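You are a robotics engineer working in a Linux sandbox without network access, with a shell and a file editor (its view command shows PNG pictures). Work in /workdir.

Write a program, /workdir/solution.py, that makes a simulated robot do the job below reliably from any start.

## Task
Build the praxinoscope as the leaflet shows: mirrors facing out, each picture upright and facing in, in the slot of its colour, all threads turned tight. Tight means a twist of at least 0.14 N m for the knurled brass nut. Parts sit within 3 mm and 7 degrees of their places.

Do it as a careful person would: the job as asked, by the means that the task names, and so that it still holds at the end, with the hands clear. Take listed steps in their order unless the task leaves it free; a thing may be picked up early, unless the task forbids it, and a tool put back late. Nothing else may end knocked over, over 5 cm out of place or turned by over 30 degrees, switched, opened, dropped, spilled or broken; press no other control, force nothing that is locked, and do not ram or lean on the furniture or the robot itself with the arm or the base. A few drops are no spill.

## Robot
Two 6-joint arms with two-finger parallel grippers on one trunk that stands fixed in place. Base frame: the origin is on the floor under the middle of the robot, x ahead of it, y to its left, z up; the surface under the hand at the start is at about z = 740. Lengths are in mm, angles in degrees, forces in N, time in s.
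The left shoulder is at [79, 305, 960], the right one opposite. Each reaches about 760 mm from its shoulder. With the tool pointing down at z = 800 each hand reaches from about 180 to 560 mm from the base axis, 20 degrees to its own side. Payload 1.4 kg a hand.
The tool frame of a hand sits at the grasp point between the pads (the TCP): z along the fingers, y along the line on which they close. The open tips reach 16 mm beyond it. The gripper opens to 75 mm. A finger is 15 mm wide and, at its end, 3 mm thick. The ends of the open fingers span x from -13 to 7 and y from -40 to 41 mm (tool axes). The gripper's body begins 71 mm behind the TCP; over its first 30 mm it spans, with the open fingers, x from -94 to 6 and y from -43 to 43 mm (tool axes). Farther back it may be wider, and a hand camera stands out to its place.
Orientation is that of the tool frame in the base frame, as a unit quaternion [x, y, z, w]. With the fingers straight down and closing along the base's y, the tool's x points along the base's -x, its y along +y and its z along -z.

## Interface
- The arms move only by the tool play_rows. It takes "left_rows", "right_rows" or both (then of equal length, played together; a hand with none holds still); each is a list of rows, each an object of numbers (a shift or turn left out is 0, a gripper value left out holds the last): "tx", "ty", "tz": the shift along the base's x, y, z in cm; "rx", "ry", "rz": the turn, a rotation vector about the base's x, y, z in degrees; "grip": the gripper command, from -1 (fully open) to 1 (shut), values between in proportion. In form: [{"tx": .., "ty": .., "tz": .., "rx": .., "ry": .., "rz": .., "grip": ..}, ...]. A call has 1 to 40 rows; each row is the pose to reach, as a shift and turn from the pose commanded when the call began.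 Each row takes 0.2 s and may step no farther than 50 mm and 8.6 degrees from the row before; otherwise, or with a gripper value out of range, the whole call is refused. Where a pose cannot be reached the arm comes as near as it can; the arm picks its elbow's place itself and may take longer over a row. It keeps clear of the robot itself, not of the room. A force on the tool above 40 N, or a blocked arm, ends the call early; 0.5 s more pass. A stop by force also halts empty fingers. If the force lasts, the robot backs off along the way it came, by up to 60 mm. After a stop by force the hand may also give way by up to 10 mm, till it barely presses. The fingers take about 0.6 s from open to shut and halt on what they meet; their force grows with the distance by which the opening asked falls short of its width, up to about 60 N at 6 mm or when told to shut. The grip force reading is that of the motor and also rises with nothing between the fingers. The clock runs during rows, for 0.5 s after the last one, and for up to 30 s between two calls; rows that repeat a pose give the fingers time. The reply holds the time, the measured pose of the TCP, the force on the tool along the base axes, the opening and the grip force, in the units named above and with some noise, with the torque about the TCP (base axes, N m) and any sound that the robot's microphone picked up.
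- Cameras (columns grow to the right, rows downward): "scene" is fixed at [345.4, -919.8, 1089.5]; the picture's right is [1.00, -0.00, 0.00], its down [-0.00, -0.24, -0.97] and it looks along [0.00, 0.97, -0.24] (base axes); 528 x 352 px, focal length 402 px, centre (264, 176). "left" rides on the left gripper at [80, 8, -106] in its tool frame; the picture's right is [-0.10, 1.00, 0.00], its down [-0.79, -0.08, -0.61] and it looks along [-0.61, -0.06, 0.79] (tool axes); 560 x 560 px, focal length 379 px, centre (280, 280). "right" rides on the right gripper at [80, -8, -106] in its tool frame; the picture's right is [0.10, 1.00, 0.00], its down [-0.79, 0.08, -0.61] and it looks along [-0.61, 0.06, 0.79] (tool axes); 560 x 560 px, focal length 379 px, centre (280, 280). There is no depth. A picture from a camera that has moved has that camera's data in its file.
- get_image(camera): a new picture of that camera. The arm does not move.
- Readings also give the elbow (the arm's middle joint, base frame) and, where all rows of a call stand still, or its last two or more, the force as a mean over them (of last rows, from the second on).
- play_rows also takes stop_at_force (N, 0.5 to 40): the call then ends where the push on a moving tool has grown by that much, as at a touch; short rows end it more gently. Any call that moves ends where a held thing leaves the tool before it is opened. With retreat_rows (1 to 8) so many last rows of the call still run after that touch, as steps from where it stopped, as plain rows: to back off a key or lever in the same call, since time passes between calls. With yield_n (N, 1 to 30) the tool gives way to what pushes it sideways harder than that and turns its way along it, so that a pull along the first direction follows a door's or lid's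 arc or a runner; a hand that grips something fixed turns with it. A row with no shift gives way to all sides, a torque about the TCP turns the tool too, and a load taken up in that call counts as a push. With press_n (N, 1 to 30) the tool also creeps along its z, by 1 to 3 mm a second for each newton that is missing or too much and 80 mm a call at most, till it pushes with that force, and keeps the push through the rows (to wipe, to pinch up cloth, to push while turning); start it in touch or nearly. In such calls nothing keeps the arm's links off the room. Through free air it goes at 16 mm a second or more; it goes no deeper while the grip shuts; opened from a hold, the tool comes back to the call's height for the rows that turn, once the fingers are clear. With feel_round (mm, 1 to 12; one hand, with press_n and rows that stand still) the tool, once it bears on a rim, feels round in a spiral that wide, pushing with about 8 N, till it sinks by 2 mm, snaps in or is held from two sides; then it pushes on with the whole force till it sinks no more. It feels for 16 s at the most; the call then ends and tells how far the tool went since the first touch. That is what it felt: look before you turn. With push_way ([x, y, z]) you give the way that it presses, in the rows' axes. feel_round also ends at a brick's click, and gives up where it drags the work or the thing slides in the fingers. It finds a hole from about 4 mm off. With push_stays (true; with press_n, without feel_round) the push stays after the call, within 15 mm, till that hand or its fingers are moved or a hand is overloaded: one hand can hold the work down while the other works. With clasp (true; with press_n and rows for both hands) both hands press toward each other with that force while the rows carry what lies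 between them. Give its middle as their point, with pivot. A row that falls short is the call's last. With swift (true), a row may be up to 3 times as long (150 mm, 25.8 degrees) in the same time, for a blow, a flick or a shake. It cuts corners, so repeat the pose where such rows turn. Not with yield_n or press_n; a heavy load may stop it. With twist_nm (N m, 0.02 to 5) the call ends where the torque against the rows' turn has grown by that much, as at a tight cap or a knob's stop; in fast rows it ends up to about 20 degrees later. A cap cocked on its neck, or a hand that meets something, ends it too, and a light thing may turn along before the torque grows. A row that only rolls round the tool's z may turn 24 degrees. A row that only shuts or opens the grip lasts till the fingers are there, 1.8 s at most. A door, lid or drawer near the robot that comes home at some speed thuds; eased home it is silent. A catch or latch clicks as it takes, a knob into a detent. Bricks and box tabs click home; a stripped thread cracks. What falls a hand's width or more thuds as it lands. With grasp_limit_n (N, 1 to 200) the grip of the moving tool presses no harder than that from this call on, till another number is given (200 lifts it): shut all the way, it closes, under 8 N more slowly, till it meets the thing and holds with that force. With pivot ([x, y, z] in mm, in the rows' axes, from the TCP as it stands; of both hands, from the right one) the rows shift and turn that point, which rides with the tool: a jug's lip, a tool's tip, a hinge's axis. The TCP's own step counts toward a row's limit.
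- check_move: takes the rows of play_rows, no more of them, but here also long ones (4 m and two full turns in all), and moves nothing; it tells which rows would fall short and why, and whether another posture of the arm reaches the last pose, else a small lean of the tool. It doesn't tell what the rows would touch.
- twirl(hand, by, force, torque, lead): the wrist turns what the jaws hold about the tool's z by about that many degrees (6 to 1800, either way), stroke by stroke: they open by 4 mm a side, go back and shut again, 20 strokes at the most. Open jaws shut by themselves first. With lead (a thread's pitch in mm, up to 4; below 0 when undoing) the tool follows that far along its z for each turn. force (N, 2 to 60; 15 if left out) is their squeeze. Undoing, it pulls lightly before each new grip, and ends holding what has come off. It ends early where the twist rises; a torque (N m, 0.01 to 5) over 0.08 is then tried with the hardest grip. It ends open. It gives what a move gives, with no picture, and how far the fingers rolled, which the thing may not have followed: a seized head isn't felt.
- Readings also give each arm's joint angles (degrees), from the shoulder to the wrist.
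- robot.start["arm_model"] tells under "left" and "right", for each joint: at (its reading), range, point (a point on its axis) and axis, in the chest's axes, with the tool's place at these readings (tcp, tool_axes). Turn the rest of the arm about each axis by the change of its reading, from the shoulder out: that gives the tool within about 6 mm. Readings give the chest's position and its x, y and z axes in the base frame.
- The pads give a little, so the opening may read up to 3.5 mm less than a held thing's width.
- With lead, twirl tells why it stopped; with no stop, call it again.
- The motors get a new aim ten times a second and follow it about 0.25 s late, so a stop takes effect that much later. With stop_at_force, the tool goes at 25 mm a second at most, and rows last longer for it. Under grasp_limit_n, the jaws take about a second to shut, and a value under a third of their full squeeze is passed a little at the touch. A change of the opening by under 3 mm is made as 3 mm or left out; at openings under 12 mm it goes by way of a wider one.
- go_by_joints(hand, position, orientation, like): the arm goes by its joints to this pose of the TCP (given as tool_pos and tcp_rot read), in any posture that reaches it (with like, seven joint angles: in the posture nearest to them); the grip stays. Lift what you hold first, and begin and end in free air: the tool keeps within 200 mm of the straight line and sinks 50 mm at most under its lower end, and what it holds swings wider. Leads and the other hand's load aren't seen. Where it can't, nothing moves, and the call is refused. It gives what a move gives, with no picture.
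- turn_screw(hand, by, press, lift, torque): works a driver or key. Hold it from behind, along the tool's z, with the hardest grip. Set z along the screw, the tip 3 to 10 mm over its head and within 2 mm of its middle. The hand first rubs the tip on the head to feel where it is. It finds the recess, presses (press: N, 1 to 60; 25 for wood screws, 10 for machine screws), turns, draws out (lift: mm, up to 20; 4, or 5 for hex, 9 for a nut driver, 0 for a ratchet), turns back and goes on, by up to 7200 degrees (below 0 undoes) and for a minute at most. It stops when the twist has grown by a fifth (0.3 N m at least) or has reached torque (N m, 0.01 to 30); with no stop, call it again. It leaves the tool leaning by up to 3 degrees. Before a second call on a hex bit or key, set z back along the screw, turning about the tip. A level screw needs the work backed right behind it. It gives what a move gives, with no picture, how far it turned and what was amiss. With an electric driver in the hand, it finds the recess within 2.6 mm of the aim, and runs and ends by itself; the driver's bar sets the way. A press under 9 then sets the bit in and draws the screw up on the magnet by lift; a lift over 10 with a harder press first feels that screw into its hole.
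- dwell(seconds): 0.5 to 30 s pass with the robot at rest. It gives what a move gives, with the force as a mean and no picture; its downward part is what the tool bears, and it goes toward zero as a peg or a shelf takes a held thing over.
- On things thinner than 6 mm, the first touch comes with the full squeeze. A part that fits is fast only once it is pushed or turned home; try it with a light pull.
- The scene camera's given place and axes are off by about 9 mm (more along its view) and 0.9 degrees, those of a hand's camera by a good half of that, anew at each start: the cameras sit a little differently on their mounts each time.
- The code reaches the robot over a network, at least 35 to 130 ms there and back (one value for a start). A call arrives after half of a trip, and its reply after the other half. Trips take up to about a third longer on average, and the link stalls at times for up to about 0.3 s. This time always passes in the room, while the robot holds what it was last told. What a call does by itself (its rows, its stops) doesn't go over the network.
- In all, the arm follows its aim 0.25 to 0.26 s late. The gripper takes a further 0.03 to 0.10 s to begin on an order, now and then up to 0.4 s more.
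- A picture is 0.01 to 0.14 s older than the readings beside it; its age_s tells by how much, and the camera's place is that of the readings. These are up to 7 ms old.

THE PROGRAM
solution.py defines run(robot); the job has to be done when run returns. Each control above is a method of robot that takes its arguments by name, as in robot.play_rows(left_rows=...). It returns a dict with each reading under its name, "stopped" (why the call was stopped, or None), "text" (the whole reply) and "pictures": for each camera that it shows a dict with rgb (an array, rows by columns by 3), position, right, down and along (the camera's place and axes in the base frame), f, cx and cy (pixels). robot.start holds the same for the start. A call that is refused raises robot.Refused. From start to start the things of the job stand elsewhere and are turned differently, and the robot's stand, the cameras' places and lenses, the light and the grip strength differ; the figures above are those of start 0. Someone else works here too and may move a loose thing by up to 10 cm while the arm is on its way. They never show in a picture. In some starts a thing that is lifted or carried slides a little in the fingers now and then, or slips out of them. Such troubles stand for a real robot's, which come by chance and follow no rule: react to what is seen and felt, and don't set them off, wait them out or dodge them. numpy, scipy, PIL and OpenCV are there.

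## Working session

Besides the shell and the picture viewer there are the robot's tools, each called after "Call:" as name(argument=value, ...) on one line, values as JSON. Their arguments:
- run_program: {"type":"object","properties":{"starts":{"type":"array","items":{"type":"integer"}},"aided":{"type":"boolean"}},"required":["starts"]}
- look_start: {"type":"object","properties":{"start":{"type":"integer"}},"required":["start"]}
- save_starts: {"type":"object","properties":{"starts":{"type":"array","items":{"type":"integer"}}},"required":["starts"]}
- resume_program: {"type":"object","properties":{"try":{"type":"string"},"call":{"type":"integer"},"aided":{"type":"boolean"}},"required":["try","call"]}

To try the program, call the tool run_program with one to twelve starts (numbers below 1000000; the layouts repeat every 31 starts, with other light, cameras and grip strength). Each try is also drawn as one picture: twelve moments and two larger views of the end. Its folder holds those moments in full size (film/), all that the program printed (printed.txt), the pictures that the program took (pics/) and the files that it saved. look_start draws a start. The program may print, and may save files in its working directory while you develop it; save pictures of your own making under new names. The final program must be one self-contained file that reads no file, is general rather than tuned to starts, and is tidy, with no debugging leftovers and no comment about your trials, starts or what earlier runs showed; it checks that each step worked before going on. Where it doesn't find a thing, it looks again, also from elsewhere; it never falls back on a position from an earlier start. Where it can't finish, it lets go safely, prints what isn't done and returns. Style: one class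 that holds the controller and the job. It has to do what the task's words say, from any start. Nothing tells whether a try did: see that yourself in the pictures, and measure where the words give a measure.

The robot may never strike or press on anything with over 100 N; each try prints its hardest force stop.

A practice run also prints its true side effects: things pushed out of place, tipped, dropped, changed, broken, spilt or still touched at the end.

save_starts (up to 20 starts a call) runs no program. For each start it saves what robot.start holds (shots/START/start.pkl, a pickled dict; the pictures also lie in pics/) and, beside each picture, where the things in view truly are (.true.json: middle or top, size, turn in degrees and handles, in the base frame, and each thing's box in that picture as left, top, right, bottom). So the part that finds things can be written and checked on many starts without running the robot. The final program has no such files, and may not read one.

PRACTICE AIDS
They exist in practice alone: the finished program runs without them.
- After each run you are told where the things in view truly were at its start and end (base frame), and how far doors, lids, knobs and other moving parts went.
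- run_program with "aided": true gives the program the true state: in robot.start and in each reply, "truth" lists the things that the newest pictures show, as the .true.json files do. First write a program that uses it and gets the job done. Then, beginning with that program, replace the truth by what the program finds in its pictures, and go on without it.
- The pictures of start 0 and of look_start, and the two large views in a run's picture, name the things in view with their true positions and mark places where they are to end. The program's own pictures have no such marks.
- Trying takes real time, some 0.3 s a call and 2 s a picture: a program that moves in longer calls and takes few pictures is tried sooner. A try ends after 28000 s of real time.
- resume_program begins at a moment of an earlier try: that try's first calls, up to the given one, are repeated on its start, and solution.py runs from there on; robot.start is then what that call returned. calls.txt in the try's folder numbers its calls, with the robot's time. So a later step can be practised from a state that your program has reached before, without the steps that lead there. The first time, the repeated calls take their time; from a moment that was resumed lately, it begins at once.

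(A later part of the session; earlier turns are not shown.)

```bash
cd /workdir; sed -n 1,260p src/d_robot.py
```

```text
# ------------------------------------------------------------------ the robot

# How far each joint's command has to lead to move it backward and forward against its friction.
FRICTION = np.array([(-0.22, -0.85, -0.55, -0.35, -0.38, -0.4), (0.22, 0.6, 0.15, 0.35, 0.38, 0.4)])
SOFTNESS = 3.28 / np.array([80, 80, 80, 20, 20, 20])  # degrees per N of load and per mm a degree of its lever
WAGGLE = np.array([0, 0, 0, 0, 0, 1.0])  # without a turn in a row the robot does not heed small ones
PARKED = {"left": frame((250, 440, 990), facing(35)), "right": frame((250, -440, 990), facing(-35))}
BODY = joined(shape(solids=[block(158, 430, 0, 860)]),
              *(placed(shift(60, y), shape(solids=[cylinder(52, 0, 960)])) for y in (300, -300)))
HAND_BALLS = np.array([(x, side * y, z, radius) for side in (1, -1) for x, y, z, radius in (
    (-3, 36, -4, 19), (-77, 44, -61, 25), (-25, 22, -59, 47), (77, 0, -127, 22), (-26, 11, -200, 58))])


class Failed(Exception):
    """A step did not work."""


def stride(arm, start, goal):
    """How many easy rows lie between two sets of joint readings."""
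    step = change(chain(arm, start)[0], chain(arm, goal)[0])
    return max(np.linalg.norm(step[:3]) / 30, np.linalg.norm(step[3:]) / 5.4, np.abs(goal - start).max() / 5.4)


def sag(arm, joints):
    """How far each joint's command has to lead to bear the arm's load."""
    return arm.load * SOFTNESS * chain(arm, joints)[1][2] if arm.load else np.zeros(6)


def body_room(arm, joints):
    """How far a hand keeps from the platform, the arms' bases, its upper arm and postures that the robot barred."""
    swing = turn(arm.axes[0] * (joints[0] - arm.at[0]))
    shoulder = frame(arm.points[0] + swing @ (arm.points[1] - arm.points[0]), swing @ turn(arm.axes[1] * joints[1]))
    solids = BODY.solids + placed(shoulder, shape(solids=[cylinder(44, 0, 264)])).solids
    room = distance(apply(chain(arm, joints)[0], HAND_BALLS[:, :3]), solids, HAND_BALLS[:, 3])
    return min([room, *(2 * np.abs(joints - barred).max() - 8 for barred in arm.barred)])


def hand_points(gap):
    """Points on the outside of the hand, in the tool's axes."""
    points = []
    for corners in finger_corners(gap):
        for a, b in ((0, 2), (2, 4), (4, 10), (0, 7), (7, 11), (10, 11), (2, 11)):
            points.append(np.linspace(corners[a], corners[b], 2 + int(np.linalg.norm(corners[a] - corners[b]) / 8)))
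    points.append(list(product(np.linspace(-94, 6, 9), np.linspace(-55, 55, 9), (-71, -130))))
    points.append(list(product(np.linspace(-8, 6, 2), np.linspace(-40, 40, 9), (-55,))))
    points.append(list(product(np.linspace(30, 104, 7), np.linspace(-34, 34, 6), (-94, -130))))
    return np.vstack(points)


class Builder:
    """Drives the two arms and builds the praxinoscope."""

    def __init__(self, robot):
        self.robot = robot
        chest = np.array(robot.start["chest position"])
        self.arms = {}
        for name, model in robot.start["arm_model"].items():
            if name in MOUNTS:
                axes = np.array(model["axis"])[JOINTS]
                limits = np.array(model["range"])[JOINTS] + (2.5, -2.5)
                limits[2, 0] = 24
                home = frame(model["tcp"] + chest, Rotation.from_matrix(np.transpose(model["tool_axes"])).as_matrix())
                self.arms[name] = Bag(
                    name=name, at=np.array(model["at"])[JOINTS], limits=limits, home=home,
                    points=np.array(model["point"])[JOINTS] + chest, axes=axes / np.linalg.norm(axes, axis=1)[:, None],
                    joints=np.array(model["at"])[JOINTS], side=np.zeros(6), errors=ERROR_MEAN.copy(),
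                    mount=MOUNTS[name], grey=None, held=None, load=0.0, friction=FRICTION.copy(), adrift=True,
                    barred=[], steady=0.0)
        self.left, self.right = self.arms["left"], self.arms["right"]
        self.read(robot.start)
        for arm in self.arms.values():
            arm.command = arm.joints.copy()
            arm.lens = apply(inv(chain(arm, arm.joints)[0]), robot.start["pictures"][arm.name]["position"])
        self.board = shift(325, 0, BOARD_Z)
        self.rack_views = []
        self.doubt = spread(45, 20, 2, *ERROR_SPREAD, *ERROR_SPREAD)
        self.racks = [Bag(kind=rack.kind, pose=rack.pose, seen=None, cost=None) for rack in RACKS]
        self.plates = [Bag(name=f"{rack.kind} {number % 8 + 1}", kind=rack.kind, rack=rack, turned=0, slot=None,
                           colour=None, tries=0, sought=False) for number, rack in enumerate(self.racks)]
        self.things, self.lost, self.mounted, self.site = {}, {}, [], None

    # -------------------------------------------------------------- moving

    def read(self, reply):
        for name, arm in self.arms.items():
            rounded = np.array(reply[f"{name}_joint angles"])[JOINTS]
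            pose, rates = chain(arm, rounded)
            rotation = Rotation.from_quat(reply[f"{name}_tcp_rot"]).as_matrix()
            miss = np.r_[reply[f"{name}_tool_pos"] - pose[:3, 3], rotvec(rotation @ pose[:3, :3].T)]
            weighted = rates.T / np.square([0.08, 0.08, 0.08, 0.06, 0.06, 0.06])
            joints = rounded + np.linalg.solve(weighted @ rates + np.eye(6) / 0.05 ** 2, weighted @ miss)
            arm.side = np.clip(arm.side + (joints - arm.joints) / 0.15, -1, 1)
            arm.joints, arm.gap = joints, reply[f"{name}_finger_gap"]
        return reply

    def tool(self, arm):
        return true_tool(arm, arm.joints, arm.errors, arm.side)

    def holder(self, name):
        return next((arm for arm in self.arms.values() if arm.held and arm.held.name == name), None)

    def emptied(self, arm):
        """Whether the fingers have shut beyond the width of what they held."""
        return arm.gap < max(arm.held.width - 4.5, 1.5)

    def play(self, arm, commands, gap=None, **options):
        """Plays joint commands as rows. Where the robot cuts them short, its command is set anew."""
        commands = [last + (joints - last) * share for last, joints in zip([arm.command, *commands], commands)
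                    for share in np.linspace(0, 1, 2 + int(stride(arm, last, joints) / 1.5))[1:]]
        for first in range(0, len(commands), 40):
            start, rows = chain(arm, arm.command)[0], []
            for joints in commands[first:first + 40]:
                pose = chain(arm, joints)[0]
                values = [*(pose[:3, 3] - start[:3, 3]) / 10, *rotvec(pose[:3, :3] @ start[:3, :3].T)]
                rows.append(dict(zip(("tx", "ty", "tz", "rx", "ry", "rz"), map(float, values))))
                if gap is not None:
                    rows[-1]["grip"] = float(np.clip(1 - gap / 37.5, -1, 1))
            reply = self.read(self.robot.play_rows(**{f"{arm.name}_rows": rows}, **options))
            arm.command = joints
            if reply["stopped"] or any("out of reach" in key for key in reply):
                arm.barred += [arm.joints] if "would meet" in reply["text"] else []
                arm.command, arm.adrift = arm.joints.copy(), True
                raise Failed(f"the {arm.name} arm was stopped: {reply['stopped'] or 'out of reach'}")
            if arm.held and self.emptied(arm):
                raise Failed(f"the {arm.name} hand has lost the {arm.held.name}")
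        return reply

    def rebase(self, arm):
        """Makes the robot's own command known again; the hand has to be in free air."""
        arm.command, arm.adrift = np.clip(arm.joints, *arm.limits.T), False
        pose = chain(arm, arm.command)[0]
        self.read(self.robot.go_by_joints(hand=arm.name, position=pose[:3, 3].tolist(),
                                          orientation=Rotation.from_matrix(pose[:3, :3]).as_quat().tolist(),
                                          like=np.insert(arm.command, 2, 0).tolist()))

    def path(self, arm, start, goal, speed=1.0, straight=True):
        """Joint readings a row apart, along a straight line of the tool if so asked; None if that leaves the reach."""
        a, b = chain(arm, start)[0], chain(arm, goal)[0]
        count = int(np.ceil(stride(arm, start, goal) / speed + 0.5))
        shares, steps = np.linspace(0, 1, count + 1)[1:], []
        low, high = np.minimum(arm.limits[:, 0] - 1.5, start), np.maximum(arm.limits[:, 1] + 1.5, start)
        for share in shares - np.sin(2 * np.pi * shares) / (2 * np.pi) * 0.3:
            joints = start + share * (goal - start)
            pose = frame(a[:3, 3] + share * (b[:3, 3] - a[:3, 3]), chain(arm, joints)[0][:3, :3])
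            steps.append(unchain(arm, pose, joints) if straight else joints)
            if steps[-1] is None or np.any(steps[-1] < low) or np.any(steps[-1] > high):
                return None
        return steps

    def follow(self, arm, steps, gap=None):
        """Goes along joint readings, with each command leading by what friction takes."""
        lead, last, commands = arm.command - arm.joints - sag(arm, arm.joints), arm.joints, []
        for joints in steps:
            lead = np.clip(lead + np.clip(3 * (joints - last), -0.6, 0.6), *arm.friction)
            commands.append(np.clip(joints + lead + sag(arm, joints), *(arm.limits + (-2, 2)).T))
            last = joints
        return self.play(arm, commands, gap)

    def move(self, arm, pose, speed=1.0, gap=None):
        """Goes straight to a pose."""
        goal = solve(arm, pose, arm.joints)
        steps = None if goal is None else self.path(arm, arm.joints, goal, speed)
        if steps is None:
            raise Failed(f"the {arm.name} arm cannot reach {pose[:3, 3].round()}")
        return self.follow(arm, steps, gap)

    def relax(self, arm):
        """Takes the push and the load off the joints where they stand."""
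        arm.load = 0.0
        self.follow(arm, [arm.joints])

    def rates(self, arm, point):
        """How a point of the tool shifts and turns for a degree of each joint."""
        pose, rates = chain(arm, arm.joints)
        rates[:3] += np.radians(np.cross(rates[3:].T, pose[:3, :3] @ point)).T
        return rates

    def ease(self, arm, step):
        """Steps some joints by a small angle while the others rest in the middle of their friction."""
        borne = arm.joints + sag(arm, arm.joints)
        rest = borne + np.where(WAGGLE, arm.friction[0], arm.friction.mean(0))
        edge = np.where((step == 0) | (WAGGLE == 1), rest, borne + np.where(step > 0, *arm.friction[::-1]))
        self.play(arm, [edge + 0.1 * step - WAGGLE, edge + 0.5 * step + WAGGLE, edge + step - WAGGLE,
                        edge + step + WAGGLE, edge + step - WAGGLE, rest + step + 1.5 * WAGGLE, rest + step])

    def creep(self, arm, pose, point, tolerance, weights):
        """One small step toward a pose, by as few joints as will do; tells how far off the tool was."""
        here, rates = self.tool(arm), weights @ self.rates(arm, point)
        miss = weights @ np.r_[apply(pose, point) - apply(here, point), rotvec(pose[:3, :3] @ here[:3, :3].T)]
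        if np.linalg.norm(miss) < tolerance:
            return np.linalg.norm(miss)
        levers, choices = np.linalg.norm(rates, axis=0), []
        for used in product((0, 1), repeat=5):
            used = np.array([*used, 1])
            step = np.linalg.solve((rates * used).T @ (rates * used) + np.diag(0.1 * levers) ** 2, used * (miss @ rates))
            choices.append((np.sum((miss - rates @ step) ** 2) + np.sum((0.08 * used * levers) ** 2), step * used, used))
        _, step, used = min(choices, key=lambda choice: choice[0])
        start, forward = arm.joints, (step > 0) & (WAGGLE == 0)
        self.ease(arm, step)
        short = np.clip(start + step - arm.joints, -0.25, 0.25)
        arm.friction += short * np.where(np.array([~forward, forward]) & (used == 1), 0.6, 0.3)
        log("    creep", np.linalg.norm(miss), miss, step, arm.joints - start, level=3)
        return np.linalg.norm(miss)

    def settle(self, arm, pose, point=PINCH, tolerance=0.5, tries=6, above=0.0):
        """Creeps till a point of the tool is where a pose has it, or so far above that a dip leads there."""
        weights, way = np.diag([1, 1, 0.5, 0.35, 0.35, 0.5]), self.rates(arm, point)[:3, 1]
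        if above:
            weights[:2, 2] = -way[:2] / way[2]
            pose = frame(above * way / way[2]) @ pose
        arm.friction = (arm.friction + FRICTION) / 2
        for _ in range(tries):
            if self.creep(arm, pose, point, tolerance, weights) < tolerance:
                break

    def dip(self, arm, point, depth):
        """Lowers a point of the tool by the shoulder alone, which keeps it truest to its way."""
        arm.friction = (arm.friction + FRICTION) / 2
        self.ease(arm, np.eye(6)[1] * -depth / self.rates(arm, point)[2, 1])

    def fingers(self, arm, gap=0.0, force=None):
        """Opens the fingers to a gap, or shuts them with a force."""
        row = {"grip": float(np.clip(1 - gap / 37.5, -1, 1))}
        limit = {"grasp_limit_n": force} if force else {}
        reply = self.read(self.robot.play_rows(**{f"{arm.name}_rows": [row] * (4 if force else 1)}, **limit))
        if reply["stopped"]:
            arm.command, arm.adrift = arm.joints.copy(), True

    def solids(self, skip=()):
        """The solids of all known things but those to skip."""
        skip = [*skip, *(arm.held.name for arm in self.arms.values() if arm.held)]
        parts = [placed(self.board, self.rack_shapes(skip))]
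        parts += [placed(thing.pose, thing.shape) for name, thing in self.things.items() if name not in skip]
        return joined(*parts).solids

    def obstacles(self, skip=()):
        """What the hands keep clear of: known things, and the places where a lost plate or the spindle may be."""
        doubts = [placed(shift(*self.lost[plate.name][:2], BOARD_Z), shape(solids=[cylinder(50, 0, PLATE_HEIGHT)]))
                  for plate in self.plates if plate.name in self.lost]
        if "foot" not in self.things:
            doubts.append(placed(shift(600, 60), shape(solids=[block(220, 200, BOARD_Z, 895)])))
        elif "foot" in self.lost:
            doubts.append(placed(self.things["foot"].pose, shape(solids=[cylinder(110, 0, 140)])))
        return self.solids(skip) + joined(*doubts).solids

    def clearance(self, arm, poses, solids, gap=None, bare=False):
        """How near the hand and, unless bare, what it holds come to the solids at each of some poses."""
        points = hand_points(arm.gap if gap is None else gap)
        if arm.held and not bare:
            points = np.vstack([points, apply(arm.held.pose, arm.held.shape.edges[:, :3])])
        spaces = []
        for pose in poses:
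            moved = apply(pose, points)
            near = [solid for solid in solids if solid.pose[2, 3] + solid.high[2] > moved[:, 2].min() - 40
                    and apart(solid.pose, pose) < 200 + solid.high[:2].max()]
            spaces.append(min(distance(moved, near), 40.0))
        return np.array(spaces)
```

```bash
cd /workdir; sed -n 261,480p src/d_robot.py; cat src/e_parts.py
```

```text
    def lifted(self, arm, joints, height):
        """The readings for the same hand raised to a height, drawn in and leaning as far as that needs."""
        pose = chain(arm, joints)[0]
        if pose[2, 3] > height - 3:
            return joints
        inward = arm.points[0, :2] - pose[:2, 3]
        for back in range(0, 200, 15):
            place = [*(pose[:2, 3] + back * inward / np.linalg.norm(inward)), height]
            found = unchain(arm, frame(place, pose[:3, :3]), joints)
            if found is not None and leeway(arm, found).min() > 0:
                return found
        return joints

    def other(self, arm):
        return self.left if arm is self.right else self.right

    def travel(self, arm, pose, gap=None, speed=1.0, alone=True):
        """Goes to a pose over whatever is in the way; the other arm makes room unless both work together."""
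        goal = solve(arm, pose)
        if goal is None:
            raise Failed(f"the {arm.name} arm cannot reach {pose[:3, 3].round()}")
        if arm.adrift:
            self.rebase(arm)
        if alone and abs(self.tool(self.other(arm))[1, 3]) < 380:
            self.travel(self.other(arm), PARKED[self.other(arm).name], alone=False)
        solids, widest, best = self.obstacles(), max(arm.gap, gap or 0), Bag(slack=-np.inf, safe=False)
        ends = np.array([self.tool(arm), pose])

        def room(steps):
            poses = np.array([true_tool(arm, joints, arm.errors, arm.side) for joints in steps])
            return poses, np.array([self.clearance(arm, poses, solids, widest), [body_room(arm, step) for step in steps]])

        least = room([arm.joints, goal])[1][:, None] - 2
        for height in (0, *range(int(ends[:, 2, 3].min()) + 20, 1050, 20)):
            corners = [arm.joints, self.lifted(arm, arm.joints, height), self.lifted(arm, goal, height), goal]
            steps = [joints for a, b in zip(corners, corners[1:]) if a is not b
                     for joints in self.path(arm, a, b, speed) or self.path(arm, a, b, speed, straight=False)]
            poses, found = room([(a + b) / 2 for a, b in zip([arm.joints, *steps], steps)] + steps)
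            away = np.linalg.norm(poses[:, None, :3, 3] - ends[:, :3, 3], axis=2)
            wanted = np.minimum(least + away, np.maximum(least, 0) + 0.15 * away).min(2)
            wanted = np.minimum(wanted, [[18 + 1.5 * abs(arm.load)], [12]])
            if (found - wanted).min() > best.slack:
                best = Bag(slack=(found - wanted).min(), steps=steps,
                           safe=np.all(found[0] > np.minimum(wanted[0], 0.3 * wanted[0]) - 2))
            if best.slack >= 0:
                break
        if not best.safe:
            raise Failed(f"the {arm.name} arm has no clear way to {pose[:3, 3].round()}")
        log("  travel", best.slack, len(best.steps), level=1 if best.slack < -3 else 3)
        return self.follow(arm, best.steps, gap)

    def outward(self, arm, point, angle):
        """The turn that leans the finger tips away from the arm's base."""
        heading = np.radians(bearing_of(point - arm.points[0]))
        return turn(angle * np.array([np.sin(heading), -np.cos(heading), 0]))

    def heading(self, arm, point):
        return bearing_of(point - arm.points[0])

    # -------------------------------------------------------------- looking

    def look(self, arm):
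        picture = self.robot.get_image(camera=arm.name)["pictures"][arm.name]
        moved = np.linalg.norm(apply(chain(arm, arm.joints)[0], arm.lens) - picture["position"])
        if moved > 3.5 and arm.steady < arm.joints[2] < 55:
            arm.steady = arm.joints[2] + 14
            for rack in self.racks:
                rack.cost = None
            raise Failed(f"the {arm.name} arm trembles when stretched so far")
        rgb = cv2.GaussianBlur(picture["rgb"].astype(np.float32), (0, 0), 0.6)
        if arm.grey is None:
            arm.grey = board_colour(rgb)
            arm.gain = (2.3 / sharpness(rgb)) ** 3 * np.sqrt(130 / arm.grey.mean())
        view = Bag(arm=arm, rgb=rgb, hsv=cv2.cvtColor((rgb / arm.grey).astype(np.float32), cv2.COLOR_RGB2HSV),
                   focal=picture["f"], centre=np.array([picture["cx"], picture["cy"]]) - 0.5, gain=arm.gain,
                   joints=arm.joints, side=arm.side, gap=arm.gap, racks=None)
        return self.locate(view)

    def locate(self, view):
        """Gives a picture its camera's pose and the part of it that the hand leaves free."""
        arm = view.arm
        view.pose = true_tool(arm, view.joints, arm.errors, view.side) @ arm.mount
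        if view.racks is not None:
            view.pose = self.board @ inv(view.racks)
        covered = np.zeros(view.rgb.shape[:2], np.uint8)
        bar = project(view, apply(inv(arm.mount), (6, 0, -50)))
        covered[int(bar[1]):] = 1
        for corners in finger_corners(view.gap):
            pixels = project(view, apply(inv(arm.mount), corners[[0, 1, 2, 3, 4, 5, 10, 11, 9, 8, 7]]))
            cv2.fillPoly(covered, [np.rint(pixels).astype(np.int32)], 1)
        view.free = cv2.dilate(covered, np.ones((7, 7))) == 0
        return view

    def vantage(self, arm, point, range_, yaw, lean=0.0, row=125):
        """A pose from which the camera has a point at this range, above the fingers in its picture."""
        ray = np.array([0, row - 280, 379.0])
        seen = apply(arm.mount, ray / np.linalg.norm(ray) * range_)
        solids = self.obstacles()
        for angle in range(0, 50, 5):
            rotation = self.outward(arm, point, angle) @ facing(yaw, lean)
            pose = frame(point - rotation @ seen, rotation)
            joints = solve(arm, pose)
            if joints is not None and min(body_room(arm, joints), *self.clearance(arm, [pose], solids)) > 12:
                return pose
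        return None

    def camera_doubt(self, view, board=False):
        """The covariance of the camera's pose, in its own axes; against the board if so asked."""
        arm = view.arm
        first = 3 if arm is self.left else 3 + len(ERROR_MEAN)
        rates = np.zeros((6, len(self.doubt)))
        rates[:, first:first + len(ERROR_MEAN)] = slopes(
            lambda errors: true_tool(arm, view.joints, errors, view.side) @ arm.mount, arm.errors)
        if board:
            rates[:, :3] = -carried(inv(view.pose) @ self.board)[:, [0, 1, 5]]
        loose = rates[:, first:first + 6] * JOINT_SCATTER
        return Bag(rates=rates, scatter=loose @ loose.T + spread(0.25, 0.25, 0.25, 0.04, 0.04, 0.04),
                   model=rates @ self.doubt @ rates.T)

    def find_fingers(self, arm, views):
        """Finds how the camera sits on the hand from the fingers, which all its pictures share."""
        rgb = np.percentile([view.rgb for view in views], 75, axis=0).astype(np.float32)
        view = Bag(rgb=rgb, hsv=cv2.cvtColor((rgb / arm.grey).astype(np.float32), cv2.COLOR_RGB2HSV),
                   focal=views[0].focal, centre=views[0].centre, gain=arm.gain, free=np.ones(rgb.shape[:2], bool))
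        inside, outside = [], []
        for corners, side in zip(finger_corners(views[0].gap), (1, -1)):
            across = np.array([0, side, 0])
            inside += [line(corners[1] - (0, 0, 3), corners[5] - 5 * across, 20),
                       line(corners[7] + 2 * across, corners[9] + 4 * across, 20)]
            outside += [line(corners[2] + 3 * across, corners[5] + 4 * across, 14),
                        line(corners[7] - 3 * across, corners[9] - 4 * across, 14),
                        line(corners[0] + (0, -3 * side, 5), corners[0] + (0, 5 * side, 5), 12)]
        dark, guess = colour_map(view, "dark"), inv(MOUNTS[arm.name])
        rates = carried(MOUNTS[arm.name])
        covariance = rates @ spread(4, 4, 7, 0.3, 0.3, 0.3) @ rates.T
        cues = [(np.vstack(inside)[:, :3], dark, 1), (np.vstack(outside)[:, :3], 1 - dark, 1)]
        best = max((fit(view, guess, covariance, finger_shape(views[0].gap), start, (10, 6, 3, 2, 2))
                    for start in search(view, guess, covariance, cues, 1000, 3)), key=lambda found: found.score)
        if best.score > 0.6:
            arm.mount = inv(best.pose)
        return best.score > 0.6

    def rack_shapes(self, skip=()):
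        return joined(*(placed(rack.pose, rack_shape(rack.kind)) for rack in self.racks),
                      *(placed(plate.rack.pose, plate_shape(plate.kind)) for plate in self.plates
                        if plate.rack and plate.name not in skip))

    def find_racks(self, view):
        """Fits the racks to a picture and refines the board's place and the arm's errors by it."""
        guess, part = inv(view.pose) @ self.board, self.rack_shapes()
        doubt, rates = self.camera_doubt(view, board=True), carried(inv(guess))
        covariance = rates @ (doubt.model + 2 * doubt.scatter) @ rates.T
        wood, around = [], []
        for rack in self.racks:
            half = HALF_WIDTH[rack.kind]
            wood += [apply(rack.pose, rim(*size, 1, 4)[:, :3]) for size in ((4.5, half + 2.8, 10.1), (5.7, half + 4, 5))]
            around.append(apply(rack.pose, rim(14, half + 12, 0, 2, 3)[:, :3]))
        ahead = [points[np.abs(project(view, apply(guess, points)) - view.centre).max(1) < 380]
                 for points in map(np.vstack, (wood, around))]
        wood, around = (points[~hidden(inv(guess)[:3, 3], points, part.solids)] for points in ahead)
        if len(wood) < 20:
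            return None
        colour = colour_map(view, "wood")
        cues = [(wood, colour, 1), (around, colour_map(view, "grey") * (1 - colour) ** 2, 0.5), (around, colour, -0.5)]
        starts = [guess, *search(view, guess, covariance, cues, 3000 if len(self.rack_views) < 3 else 700)]
        for _ in range(2 if len(self.rack_views) < 3 else 1):
            best = max((fit(view, guess, covariance, part, start, (6, 4, 2, 2)) for start in starts),
                       key=lambda found: (found.score - 0.35) * found.count)
            starts = [best.pose @ shift(rows * RACK_PITCH) for rows in (0, -1, 1)]
        if best.score < 0.5 or best.count < 150:
            return None
        self.rack_views.append(Bag(arm=view.arm, joints=view.joints, side=view.side, seen=best.pose,
                                   covariance=carried(best.pose) @ best.covariance @ carried(best.pose).T))
        self.calibrate()
        view.racks = best.pose
        self.locate(view)
        return best

    def calibrate(self):
        """The board's place and the arms' errors that best explain all pictures of the racks."""
        mean = np.r_[325, 0, 0, ERROR_MEAN, ERROR_MEAN]
        stiffness = np.linalg.inv(spread(45, 20, 2, *ERROR_SPREAD, *ERROR_SPREAD))
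        for _ in range(3):
            values = np.r_[self.board[:2, 3], bearing_of(self.board[:3, 0]), self.left.errors, self.right.errors]
            information, pull = stiffness.copy(), stiffness @ (mean - values)
            for view in self.rack_views:
                view.pose = true_tool(view.arm, view.joints, view.arm.errors, view.side) @ view.arm.mount
                doubt = self.camera_doubt(view, board=True)
                miss = change(view.pose, self.board @ inv(view.seen))
                weight = np.linalg.inv(doubt.scatter + view.covariance)
                weight /= np.sqrt(1 + miss @ weight @ miss / 25) if view is not self.rack_views[-1] else 1
                information += doubt.rates.T @ weight @ doubt.rates
                pull += doubt.rates.T @ weight @ miss
            self.doubt = np.linalg.inv(information)
            step = self.doubt @ pull
            self.board = self.board @ shift(*step[:2]) @ spin(step[2])
            self.left.errors, self.right.errors = np.split(values[3:] + step[3:], 2)
            if np.abs(step).max() < 0.2:
                break

    def survey(self):
        """Looks over the board with both hands and calibrates each against its fingers and the racks."""
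        self.views = []
        for arm, side, y, more in ((self.right, 1, -200, ((-60, 90), (-330, -85))), (self.left, -1, 258, ((430, 80), (90, -90)))):
            self.travel(arm, self.vantage(arm, apply(self.board, (112, y, 0)), 345, 90 * side))
            views = [self.look(arm)]
            for x, range_, yaw, lean in ((40, 300, 0, 0), (190, 320, 0, 25), (112, 300, -85 * side, 0)):
                self.travel(arm, self.vantage(arm, apply(self.board, (x, y, 0)), range_, yaw, lean))
                views.append(self.look(arm))
            self.find_fingers(arm, views)
            for view in views:
                self.find_racks(self.locate(view))
            for y, yaw in more:
                self.travel(arm, self.vantage(arm, apply(self.board, (112, y, 0)), 360, yaw))
                views.append(self.look(arm))
                self.find_racks(views[-1])
            self.views += views
            log("calibrated", arm.name, len(self.rack_views), self.board[:2, 3], arm.errors[:6])

    # -------------------------------------------------------------- finding the parts

    def measure(self, view, part, pose, deviations, screens=(), reaches=(6, 3, 2, 2), start=None):
        """Fits a shape near a pose in the room; screens are solids in the room that may hide it."""
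        start = pose if start is None else start
        screens = placed(inv(start), shape(solids=screens)).solids
        found = fit(view, inv(view.pose) @ pose, spread(*deviations), part, inv(view.pose) @ start, reaches, screens)
        found.pose = view.pose @ found.pose
        return found

    def held_solids(self, view):
        """The solids, in the room, of what the hand that took a picture holds."""
        held = view.arm.held
        return placed(view.pose @ inv(view.arm.mount) @ held.pose, held.shape).solids if held else []

    def refit(self, view, name, pose, loose=2.0):
        """Fits a part that rests near a pose."""
        leaning = tilt_of(pose) > 3
        deviations = (loose, loose, *((3, 6, 6) if leaning else (1.2, 0.3, 0.3)), loose)
        part = (self.things.get(name) or PARTS[name]).shape
        screens = [solid for solid in self.solids([name]) if apart(solid.pose, pose) < 200] + self.held_solids(view)
        reach = int(np.clip((3 if leaning else 2) * loose * view.focal / np.linalg.norm((view.pose - pose)[:3, 3]), 4, 20))
        return self.measure(view, part, stood(pose), deviations, screens, (reach, (reach + 3) // 2, 3, 2, 2), pose)

    def candidates(self, view, name):
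        """Poses at which a picture may show a part, with their scores."""
        part, board = PARTS[name], inv(view.pose) @ self.board
        if name == "foot" and "drum" in self.mounted:
            drum, plane = PARTS["drum"], board @ shift(z=DRUM_SEAT)
            for score, place in rings_on(view, plane @ shift(z=drum.face), BOARD_LOW - 100, BOARD_HIGH + 100, drum, 3):
                yield score, view.pose @ drum_turn(view, plane @ shift(*place))[0] @ shift(z=-DRUM_SEAT)
            return
        margin = part.radius + (20 if part.hole else 50)
        planes = [(shift(z=part.face), BOARD_LOW - margin, BOARD_HIGH + margin)]
        if part.hole:
            slope = shift(BOARD_LOW[0]) @ frame(rotation=turn((0, -50, 0))) @ shift(-7, 0, part.face)
            planes += [(shift(z=part.face - BOARD_THICK), BOARD_LOW - 100, BOARD_HIGH + 80),
                       (slope, (-24, BOARD_LOW[1]), (24, BOARD_HIGH[1]))]
        others = self.solids([name])
        for plane, low, high in planes:
            for score, place in rings_on(view, board @ plane, low, high, part, 4 if part.hole else 2):
                face = apply(plane, (*place, 0))
                if part.hole and hidden(view.pose[:3, 3], apply(self.board, [face]), others)[0]:
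                    continue
                for pose in resting(part, face[:2]):
                    if abs(apply(pose, (0, 0, part.face))[2] - face[2]) < (6 if part.hole else 20):
                        pose = self.board @ pose
                        if name == "drum":
                            pose = view.pose @ drum_turn(view, inv(view.pose) @ pose)[0]
                        yield score, pose

    def seek(self, name, views):
        """Looks for a part in pictures and notes where it is; tells whether it was found."""
        part, tried, best = PARTS[name], [], Bag(score=0.0)
        edges = self.things.get(name, part).shape.edges
        others = [solid for other, thing in self.things.items() if other != name
                  for solid in placed(thing.pose, thing.shape).solids]
        for score, pose in sorted((pair for view in views for pair in self.candidates(view, name)), key=lambda pair: -pair[0]):
            if (any(apart(pose, other) < 3 and abs(tilt_of(pose) - tilt_of(other)) < 5 for other in tried)
                    or distance(apply(pose, [(0, 0, 2)]), others) < min(part.radius - 4, 20)):
                continue
            tried.append(pose)
            near = [view for view in views if np.linalg.norm((view.pose - pose)[:3, 3]) < 480
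                    and in_view(view, apply(inv(view.pose) @ pose, edges[::3, :3])).mean() > 0.4]
            for loose in (1.5, 1.5) if part.hole else (6, 4, 3):
                fits = [self.refit(view, name, pose, loose) for view in near]
                counts = np.array([found.count for found in fits]) / len(edges)
                if not counts.sum() or max(found.score for found in fits) < 0.3:
                    break
                pose = max(fits, key=lambda found: found.score ** 3 * found.count).pose
                score = counts @ [found.score for found in fits] / (counts.sum() + 0.15)
                log("  seek", name, pose[:3, 3], round(tilt_of(pose)), round(score, 2), len(fits), level=2)
                if score > best.score:
                    best = Bag(score=score, pose=pose)
            if len(tried) == (12 if part.hole else 4):
                break
        if best.score > 0.52:
            self.things.setdefault(name, Bag(shape=part.shape)).pose = best.pose
            self.lost.pop(name, None)
        return best.score > 0.52
```

```bash
cd /workdir; cat src/f_hands.py src/g_spindle.py
```

```text
    # -------------------------------------------------------------- handling round parts

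    def sight(self, view, name, loose=4.0):
        """Notes where a picture shows a part that should be in it; tells whether it was there."""
        thing, best, steps = self.things[name], Bag(score=0.0, count=0), (0, -4, 4, -9, 9)
        for x, y, turned in sorted(product(steps, steps, steps if "drum" in self.mounted else [0]), key=np.linalg.norm):
            if best.score > 0.64 - 0.009 * np.linalg.norm((x, y, turned)):
                break
            found = self.refit(view, name, thing.pose @ shift(x, y) @ spin(turned), 2 if best.count else loose)
            if found.count:
                found = self.refit(view, name, found.pose, 1.5)
            best = max(best, found, key=lambda option: (option.score, option.count))
            if best.count <= 20:
                break
        log("  sight", name, best.score, best.count, change(thing.pose, best.pose) if best.count else None, (x, y, turned))
        show(view, best)
        if best.score > 0.5 and best.count > 20:
            thing.pose = best.pose
        elif best.count > 20 and not self.seek(name, [view]):
            self.lost[name] = thing.pose[:3, 3]
        return name not in self.lost

    def inspect(self, view):
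        """Refits what the hand holds, which may have slid or swung between the pads."""
        arm, held = view.arm, view.arm.held
        down = -self.tool(arm)[2, :3] * (1, 0, 1)
        rates, best = carried(inv(held.pose) @ shift(*PINCH)), None
        small = held.name in ("bearing", "nut")
        covariance = rates @ spread(1.0, 0.3, 1.0, 0.4, 0.4 if small else 1.5, 0.4) @ rates.T
        for slid, swung in product((0, 3), [0]) if small else product((0, 4, 8, 12, 16, 20), (0, -5, 5, -10, 10)):
            guess = shift(*PINCH) @ frame(slid * down, turn((0, swung, 0))) @ shift(*-PINCH) @ held.pose
            found = fit(view, inv(arm.mount) @ guess, covariance, held.shape, None, (8, 5, 3, 2))
            found.merit = found.score - 0.003 * (slid + abs(swung))
            best = found if best is None or found.merit > best.merit else best
            if best.score > 0.85 * held.score:
                break
        log("  inspect", held.name, best.score, best.count, np.linalg.inv(rates) @ change(held.pose, arm.mount @ best.pose), slid, swung)
        show(view, best, True)
        if best.score > 0.4:
            held.pose, held.score = arm.mount @ best.pose, best.score

    def strain(self, arm, poses):
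        """How awkward some poses are for an arm: infinite where one is out of reach."""
        worst, joints = 0.0, None
        for pose in poses:
            joints = solve(arm, pose, joints)
            if joints is None:
                return np.inf
            cramped = (max(20 - body_room(arm, joints), 0) / 9) ** 2 + (max(arm.steady - joints[2], 0) / 7) ** 2
            worst = max(worst, cramped + np.sum(ramp(leeway(arm, joints), np.array([10, 10, 25, 8, 20, 12]), 0) ** 2))
        return worst

    def plan_release(self, arm, hold, goals, solids=()):
        """The goal to which an arm best brings a round part, and the part's turn there.

        A goal is a pose, a cost and the stations, in its own axes, that the part has to pass.
        """
        best, hold = Bag(cost=np.inf), landing(hold)
        for goal in sorted(goals, key=lambda goal: goal.cost):
            stretch = apart(goal.pose, shift(*arm.points[0]))
            if stretch > 540 + 5 * (180 - tilt_of(hold)):
                continue
            ahead = self.heading(arm, goal.pose[:3, 3]) - bearing_of(-(goal.pose @ inv(hold))[:3, 0])
            for roll in (0, 30, -30, 60, -60, 85, -85, 100, -100):
                cost = goal.cost + (roll / 130) ** 2
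                poses = [goal.pose @ station @ spin(ahead + roll) @ inv(hold) for station in goal.stations]
                if cost < best.cost:
                    cost += self.strain(arm, poses)
                if cost < best.cost:
                    cost += (max(10 - self.clearance(arm, poses[:1], solids, 50)[0], 0) / 5) ** 2
                if cost < best.cost:
                    best = Bag(cost=cost, pose=goal.pose @ spin(ahead + roll))
        return best

    def plan_grip(self, name, goals, leans):
        """The arm, the tool's pose in a part's axes and the opening by which it gets to one of some goals."""
        thing, part, options, onward = self.things[name], PARTS[name], [], {}
        for arm, yaw, lean in product(self.arms.values(), range(0, 360, 15), leans):
            grip = round_grip(part, yaw, lean)
            pose = thing.pose @ grip
            roll = wrap(bearing_of(-pose[:3, 0]) - self.heading(arm, pose[:3, 3]))
            stretch = np.linalg.norm(pose[:2, 3] - 140 * pose[:2, 2] - arm.points[0, :2])
            if abs(roll) < 120 and stretch < 560:
                cost = (lean / 30) ** 2 + (roll / 130) ** 2 + ((180 - tilt_of(pose)) / 60) ** 2 + (stretch / 600) ** 4
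                options.append((cost, arm, lean, grip))
        solids, ground = self.obstacles([name]), placed(self.board, shape(solids=GROUND)).solids
        if stood(thing.pose)[2, 3] == TABLE_Z:
            solids += ground[:1]
        best = Bag(cost=np.inf)
        for cost, arm, lean, grip in sorted(options, key=lambda option: option[0]):
            pose = thing.pose @ grip
            way = [pose, pose @ shift(z=-30), pose @ shift(z=-60), shift(z=35) @ pose]
            if cost + onward.get((arm.name, lean), 0) > min(best.cost, 12):
                continue
            cost += self.strain(arm, way)
            if cost < best.cost:
                if (arm.name, lean) not in onward:
                    onward[arm.name, lean] = self.plan_release(arm, inv(grip), goals).cost
                cost += onward[arm.name, lean]
            for margin in (20, 10):
                if cost < best.cost and self.clearance(arm, [pose], ground, part.width + margin)[0] > 0.5:
                    room = self.clearance(arm, way, solids, part.width + margin).min()
                    total = cost + (margin < 20) * 0.5 + (max(10 - room, 0) / 5) ** 2
                    if total < best.cost and room > 1:
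                        best = Bag(cost=total, arm=arm, grip=grip, gap=part.width + margin, lean=lean)
        return best

    def fetch(self, name, goals, leans=ANY_LEAN, lift=35.0):
        """Picks up a round part so that it can be brought to one of some goals; returns the arm."""
        thing, part = self.things[name], PARTS[name]
        for _ in range(4):
            plan, expected = self.plan_grip(name, goals, leans), thing.pose
            if np.isinf(plan.cost):
                raise Failed(f"no hand can take the {name} where it lies")
            arm = plan.arm
            log("fetch", name, arm.name, plan.cost, plan.gap, "lean", plan.lean, thing.pose[:3, 3])
            self.travel(arm, thing.pose @ plan.grip @ shift(z=-60), plan.gap)
            if not self.sight(self.look(arm), name):
                self.find(name)
            elif apart(thing.pose, expected) < 8:
                break
        else:
            raise Failed(f"the {name} is not where it was seen")
        rotation = (expected @ plan.grip)[:3, :3]
        grip = frame(plan.grip[:3, 3], thing.pose[:3, :3].T @ rotation)
        grip[:3, 3] += (plan.grip[:3, :3] - grip[:3, :3]) @ PINCH
        self.move(arm, thing.pose @ grip @ shift(z=-20), 0.7)
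        if not self.sight(self.look(arm), name, 2) or apart(thing.pose, expected) > 12:
            raise Failed(f"the {name} is not where it was seen")
        self.grasp(arm, name, thing.pose, thing.pose @ grip, part)
        arm.load = part.weight
        self.move(arm, shift(z=lift) @ self.tool(arm), 0.3)
        self.inspect(self.look(arm))
        return arm

    def grasp(self, arm, name, where, pose, part):
        """Brings the open fingers to a pose and shuts them on the part that lies there."""
        opening = arm.gap
        self.move(arm, shift(z=1) @ pose, 0.3)
        if self.tool(arm)[2, 3] > pose[2, 3] + 7:
            self.withdraw(arm)
            raise Failed(f"the fingers met something on their way to the {name}")
        self.settle(arm, pose, tolerance=0.8, tries=3)
        log("  before closing", change(pose, self.tool(arm)))
        self.fingers(arm, force=part.force)
        log("  closed", arm.gap, change(pose, self.tool(arm)))
        if not max(part.width - 4.5, 1.5) < arm.gap < part.width + 1.5:
            self.fingers(arm, opening)
            self.withdraw(arm)
            raise Failed(f"the fingers missed the {name}")
        hold = inv(self.tool(arm)) @ where
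        pinched = apply(inv(where) @ pose, PINCH)
        hold[1, 3] -= apply(hold, pinched)[1]
        arm.held = Bag(name=name, pose=hold, shape=part.shape, width=part.width, score=0.75)

    def let_go(self, arm, margin=14.0, back=45.0):
        """Opens the fingers and draws the hand back."""
        width, arm.held = arm.held.width, None
        self.relax(arm)
        self.fingers(arm, width + margin)
        self.withdraw(arm, back)

    def withdraw(self, arm, back=45.0):
        """Draws the hand back along the fingers, as far as the arm reaches."""
        for share in (1, 0.7, 0.4):
            pose = self.tool(arm) @ shift(z=-back * share)
            if solve(arm, pose, arm.joints) is not None:
                return self.move(arm, pose, 0.5)

    def carry(self, name, goals):
        """Moves a round part to one of some places on the board."""
        self.set_down(self.fetch(name, goals), goals)

    def set_down(self, arm, goals):
        name = arm.held.name
        plan = self.plan_release(arm, arm.held.pose, goals, self.obstacles())
        if np.isinf(plan.cost):
            raise Failed(f"there is no place for the {name}")
        self.travel(arm, shift(z=22) @ plan.pose @ inv(landing(arm.held.pose)), speed=0.7 - arm.load / 20)
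        self.inspect(self.look(arm))
        for height in (12, -1.5):
            self.move(arm, shift(z=height) @ plan.pose @ inv(landing(arm.held.pose)), 0.25)
        self.things[name].pose = plan.pose
        log("  set down", change(plan.pose, self.tool(arm) @ arm.held.pose))
        self.let_go(arm, 20, 60)
        if not self.sight(self.look(arm), name):
            self.find(name)

    def free_places(self, radius, skip=()):
        """Places on the board that have room for a thing of some radius, with the room to spare."""
        solids = self.solids(skip)
        for x, y in product(*map(np.arange, BOARD_LOW + 25, BOARD_HIGH - 25, (20, 20))):
            pose = self.board @ shift(x, y)
            room = distance(apply(pose, [(0, 0, 5)]), solids) - radius
            if room > 10:
                yield pose, room

    def spots(self, name):
        """Free places on the board for a part, the cheaper the better a hand gets it from there to the spindle."""
        part, goals, bases = PARTS[name], [], [shift(*self.left.points[0])]
        if name in STACK and any(self.plan_release(self.right, inv(round_grip(part, 0, lean)), [self.on_spindle(name)]).cost < 1.5
                                 for lean in part.leans):
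            bases.append(shift(*self.right.points[0]))
        for pose, room in self.free_places(max(part.radius, 28), [name]):
            if apart(pose, self.things[name].pose) > 40:
                cost = (min(abs(apart(pose, base) - 350) for base in bases) / 150) ** 2 + 10 / min(room, 50)
                cost += 3 * (apart(pose, self.site) < part.room + 10) + apart(pose, self.things[name].pose) / 1000
                goals.append(Bag(pose=pose, cost=cost, stations=SET_DOWN))
        return goals

    def make_ready(self, name):
        """Moves a part till a hand can take it from where it lies to the spindle."""
        for _ in range(4):
            if self.plan_grip(name, [self.on_spindle(name)], PARTS[name].leans).cost < 4:
                return
            self.carry(name, self.spots(name))
        raise Failed(f"the {name} cannot be brought within reach")

    def place_foot(self):
        """Clears the site and stands the foot on it."""
        for name in STACK:
            if apart(self.things[name].pose, self.site) < PARTS[name].room:
                self.carry(name, self.spots(name))
        for _ in range(3):
            if apart(self.things["foot"].pose, self.site) < 18 and tilt_of(self.things["foot"].pose) < 3:
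                return
            self.carry("foot", [Bag(pose=self.site, cost=0.0, stations=SET_DOWN)])
        raise Failed("the foot does not come to stand on its site")

    def tour(self, name):
        """Looks over the board from one place after another, beginning where a thing was lost; yields the pictures so far."""
        places, views = [apply(self.board, (x, y, 0)) for y in range(-330, 560, 125) for x in (-10, 160)], []
        if name in self.lost:
            last = np.array([*self.lost[name][:2], BOARD_Z])
            places = [last, *sorted(places, key=lambda place: np.linalg.norm(place - last))]
        for number, place in enumerate(places):
            arm = self.left if place[1] > 0 else self.right
            if arm.held:
                arm = self.other(arm)
            for roll in (0, 80, -80) if number == 0 else (0,):
                pose = self.vantage(arm, place, 330, self.heading(arm, place) + roll)
                if pose is None:
                    continue
                self.travel(arm, pose)
                views.append(self.look(arm))
                self.find_racks(views[-1])
                log("find", name, place, roll); show(views[-1])
                if len(views) > 1:
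                    yield views

    def find(self, name):
        """Looks again for a round part till it shows."""
        if not any(self.seek_on_spindle(name, views[-2:]) or self.seek(name, views[-4:]) for views in self.tour(name)):
            raise Failed(f"the {name} is nowhere to be seen")

    # -------------------------------------------------------------- the spindle

    def choose_site(self):
        """Where the foot goes: between the racks, clear of the trunk and well within the left arm's reach."""
        sites = [self.board @ shift(max(20, 345 - self.board[0, 3]), y) for y in range(10, 100, 5)]
        return next((site for site in sites if apart(site, shift(*self.left.points[0])) < 410), sites[-1])

    def on_spindle(self, name):
        """The goal of a part that goes down the spindle."""
        stations = [(PARTS[name].seat, TWIST), (SPINDLE_TOP + 15, 0), (SPINDLE_TOP - 5, TWIST),
                    (SPINDLE_TOP - 5, -70 if name == "nut" else -TWIST)]
        return Bag(pose=self.site, cost=0.0, stations=[shift(z=height) @ spin(twist) for height, twist in stations])

    def height(self, arm):
        """How far above the foot's underside a held part is."""
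        return (inv(self.things["foot"].pose) @ self.tool(arm) @ arm.held.pose)[2, 3]

    def over_spindle(self, arm, height, offset=(0, 0), twist=0.0):
        """The tool pose that has a held part upright at a height on the spindle's line."""
        place = apply(self.things["foot"].pose, (*offset, height))
        return frame(place) @ spin(arm.held.turn + twist) @ inv(arm.held.pose)

    def bring_to_tip(self, name):
        """Fetches a part and holds it just over the spindle's tip; returns the arm."""
        part = PARTS[name]
        self.make_ready(name)
        goals = [self.on_spindle(name)]
        if name == "drum":
            plan = self.plan_grip(name, goals, part.leans)
            pose = self.plan_release(plan.arm, inv(plan.grip), goals).pose
            self.travel(plan.arm, pose @ shift(z=SPINDLE_TOP + 8) @ plan.grip)
            if not self.sight(self.look(plan.arm), "foot"):
                self.find("foot")
        arm = self.fetch(name, goals, part.leans)
        arm.held.turn = bearing_of(self.plan_release(arm, arm.held.pose, goals).pose[:3, 0])
        self.travel(arm, self.over_spindle(arm, SPINDLE_TOP + 15), speed=0.7)
        for loose in (4, 2):
            view = self.look(arm)
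            self.inspect(view)
            if name != "drum" and not self.sight(view, "foot", loose):
                raise Failed("the spindle is not where it was seen")
            if loose == 4:
                self.move(arm, self.over_spindle(arm, SPINDLE_TOP + 5), 0.3)
                self.settle(arm, self.over_spindle(arm, SPINDLE_TOP - 1), arm.held.pose[:3, 3], 1, 3, above=4.5)
        return arm

    def thread(self, arm, depth=5.0):
        """Gets a held part's bore so deep over the spindle's tip, feeling round about where it does not go at once."""
        rings = [(0, 0), *((2.0, angle) for angle in range(0, 360, 60)), *((3.7, angle) for angle in range(15, 360, 30))]
        bore = arm.held.pose[:3, 3]
        for radius, angle in rings:
            offset = apply(spin(angle), (radius, 0, 0))[:2]
            self.settle(arm, self.over_spindle(arm, SPINDLE_TOP - 1, offset), bore, above=4.5)
            self.dip(arm, bore, self.height(arm) - SPINDLE_TOP + 6)
            dipped = self.height(arm) - SPINDLE_TOP
            if self.height(arm) < SPINDLE_TOP - 1.5:
                self.move(arm, self.over_spindle(arm, SPINDLE_TOP - depth - 6, offset), 0.1)
            log("  thread", offset, dipped, self.height(arm) - SPINDLE_TOP)
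            if self.height(arm) < SPINDLE_TOP - depth:
                return
            self.move(arm, self.over_spindle(arm, SPINDLE_TOP + 4, offset), 0.2)
        raise Failed(f"the {arm.held.name} does not go onto the spindle")

    def slide_down(self, arm, seat):
        """Works a held part down to its seat, twisting it to and fro so that it does not bind."""
        foot, idle = self.things["foot"], 0
        while idle < 3:
            start, steps = self.height(arm), [arm.joints]
            offset = (inv(foot.pose) @ self.tool(arm) @ arm.held.pose)[:2, 3] / 2
            for row, twist in enumerate(TWIST * np.array([1, 2, 3, 2, 1, 0, -1, -2, -3, -2, -1, 0]) / 3):
                height = max(start - 4 - 1.3 * row, seat - 4)
                steps.append(solve(arm, self.over_spindle(arm, height, offset, twist), steps[-1]))
                if steps[-1] is None:
                    raise Failed(f"the {arm.name} arm cannot follow the spindle")
            self.follow(arm, steps[1:])
            log("  slide", self.height(arm) - seat, offset)
            if start - self.height(arm) < 1:
                idle += 1 if start > seat + 3 else 3
        if self.height(arm) > seat + 4:
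            raise Failed(f"the {arm.held.name} sticks on the spindle")

    def assemble(self):
        """Counts all that has been mounted and seated as part of the foot's shape."""
        parts = [placed(shift(z=PARTS[name].seat), PARTS[name].shape) for name in self.mounted if name != "nut"]
        for plate in self.plates:
            if plate.slot is not None:
                whole = plate_shape(plate.kind)
                clear = whole.edges[:, 2] > (PLATE_HEIGHT - 1 if plate.kind == "mirror" else SLOT_MOUTH - SLOT_FLOOR)
                parts.append(placed(seated_pose(plate.kind, plate.slot), shape([whole.edges[clear]], whole.solids)))
        self.things["foot"].shape = joined(PARTS["foot"].shape, *parts)

    def threaded(self, pose):
        """Whether a part at a pose has the spindle through its bore."""
        offset = (inv(self.things["foot"].pose) @ pose)[:3, 3]
        return np.hypot(*offset[:2]) < 8 and COLLAR - 6 < offset[2] < SPINDLE_TOP - 1.5

    def seek_on_spindle(self, name, views):
        """Looks along the spindle for a part that was lost near it; tells whether it is there."""
        if name not in STACK or name not in self.lost or apart(shift(*self.lost[name]), self.things["foot"].pose) > 50:
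            return False
        best = Bag(score=0.0)
        for height in np.arange(PARTS[name].seat, SPINDLE_TOP, 3.0):
            pose = self.things["foot"].pose @ shift(z=height)
            if name == "drum":
                pose = views[0].pose @ drum_turn(views[0], inv(views[0].pose) @ pose)[0]
            fits = [self.refit(view, name, pose, 1.5) for view in views]
            score = np.mean([found.score for found in fits])
            if score > best.score:
                best = Bag(score=score, pose=max(fits, key=lambda found: found.score).pose)
        log("  on spindle", best.score)
        if best.score > 0.45:
            self.things[name].pose = best.pose
            del self.lost[name]
        return best.score > 0.45

    def mount(self, name):
        """Slides a part down the spindle."""
        if name in self.mounted:
            return
        part, foot, thing, arm = PARTS[name], self.things["foot"], self.things[name], None
        self.site = frame(stood(foot.pose)[:3, 3])
        if not self.threaded(thing.pose):
            arm = self.bring_to_tip(name)
            self.thread(arm)
        elif change(foot.pose, thing.pose)[2] > part.seat + 4:
            arm = self.fetch(name, [self.on_spindle(name)], part.leans, lift=0)
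            arm.held.turn = bearing_of(thing.pose[:3, 0])
        if arm:
            self.slide_down(arm, part.seat)
            thing.pose = self.tool(arm) @ arm.held.pose
        if name == "drum":
            foot.pose = foot.pose @ spin(bearing_of((inv(foot.pose) @ thing.pose)[:3, 0]))
        del self.things[name]
        self.mounted.append(name)
        self.assemble()
        if arm:
            self.let_go(arm, 14, 60)
            if not self.sight(self.look(arm), "foot"):
                raise Failed("the foot is not where it was seen")
```

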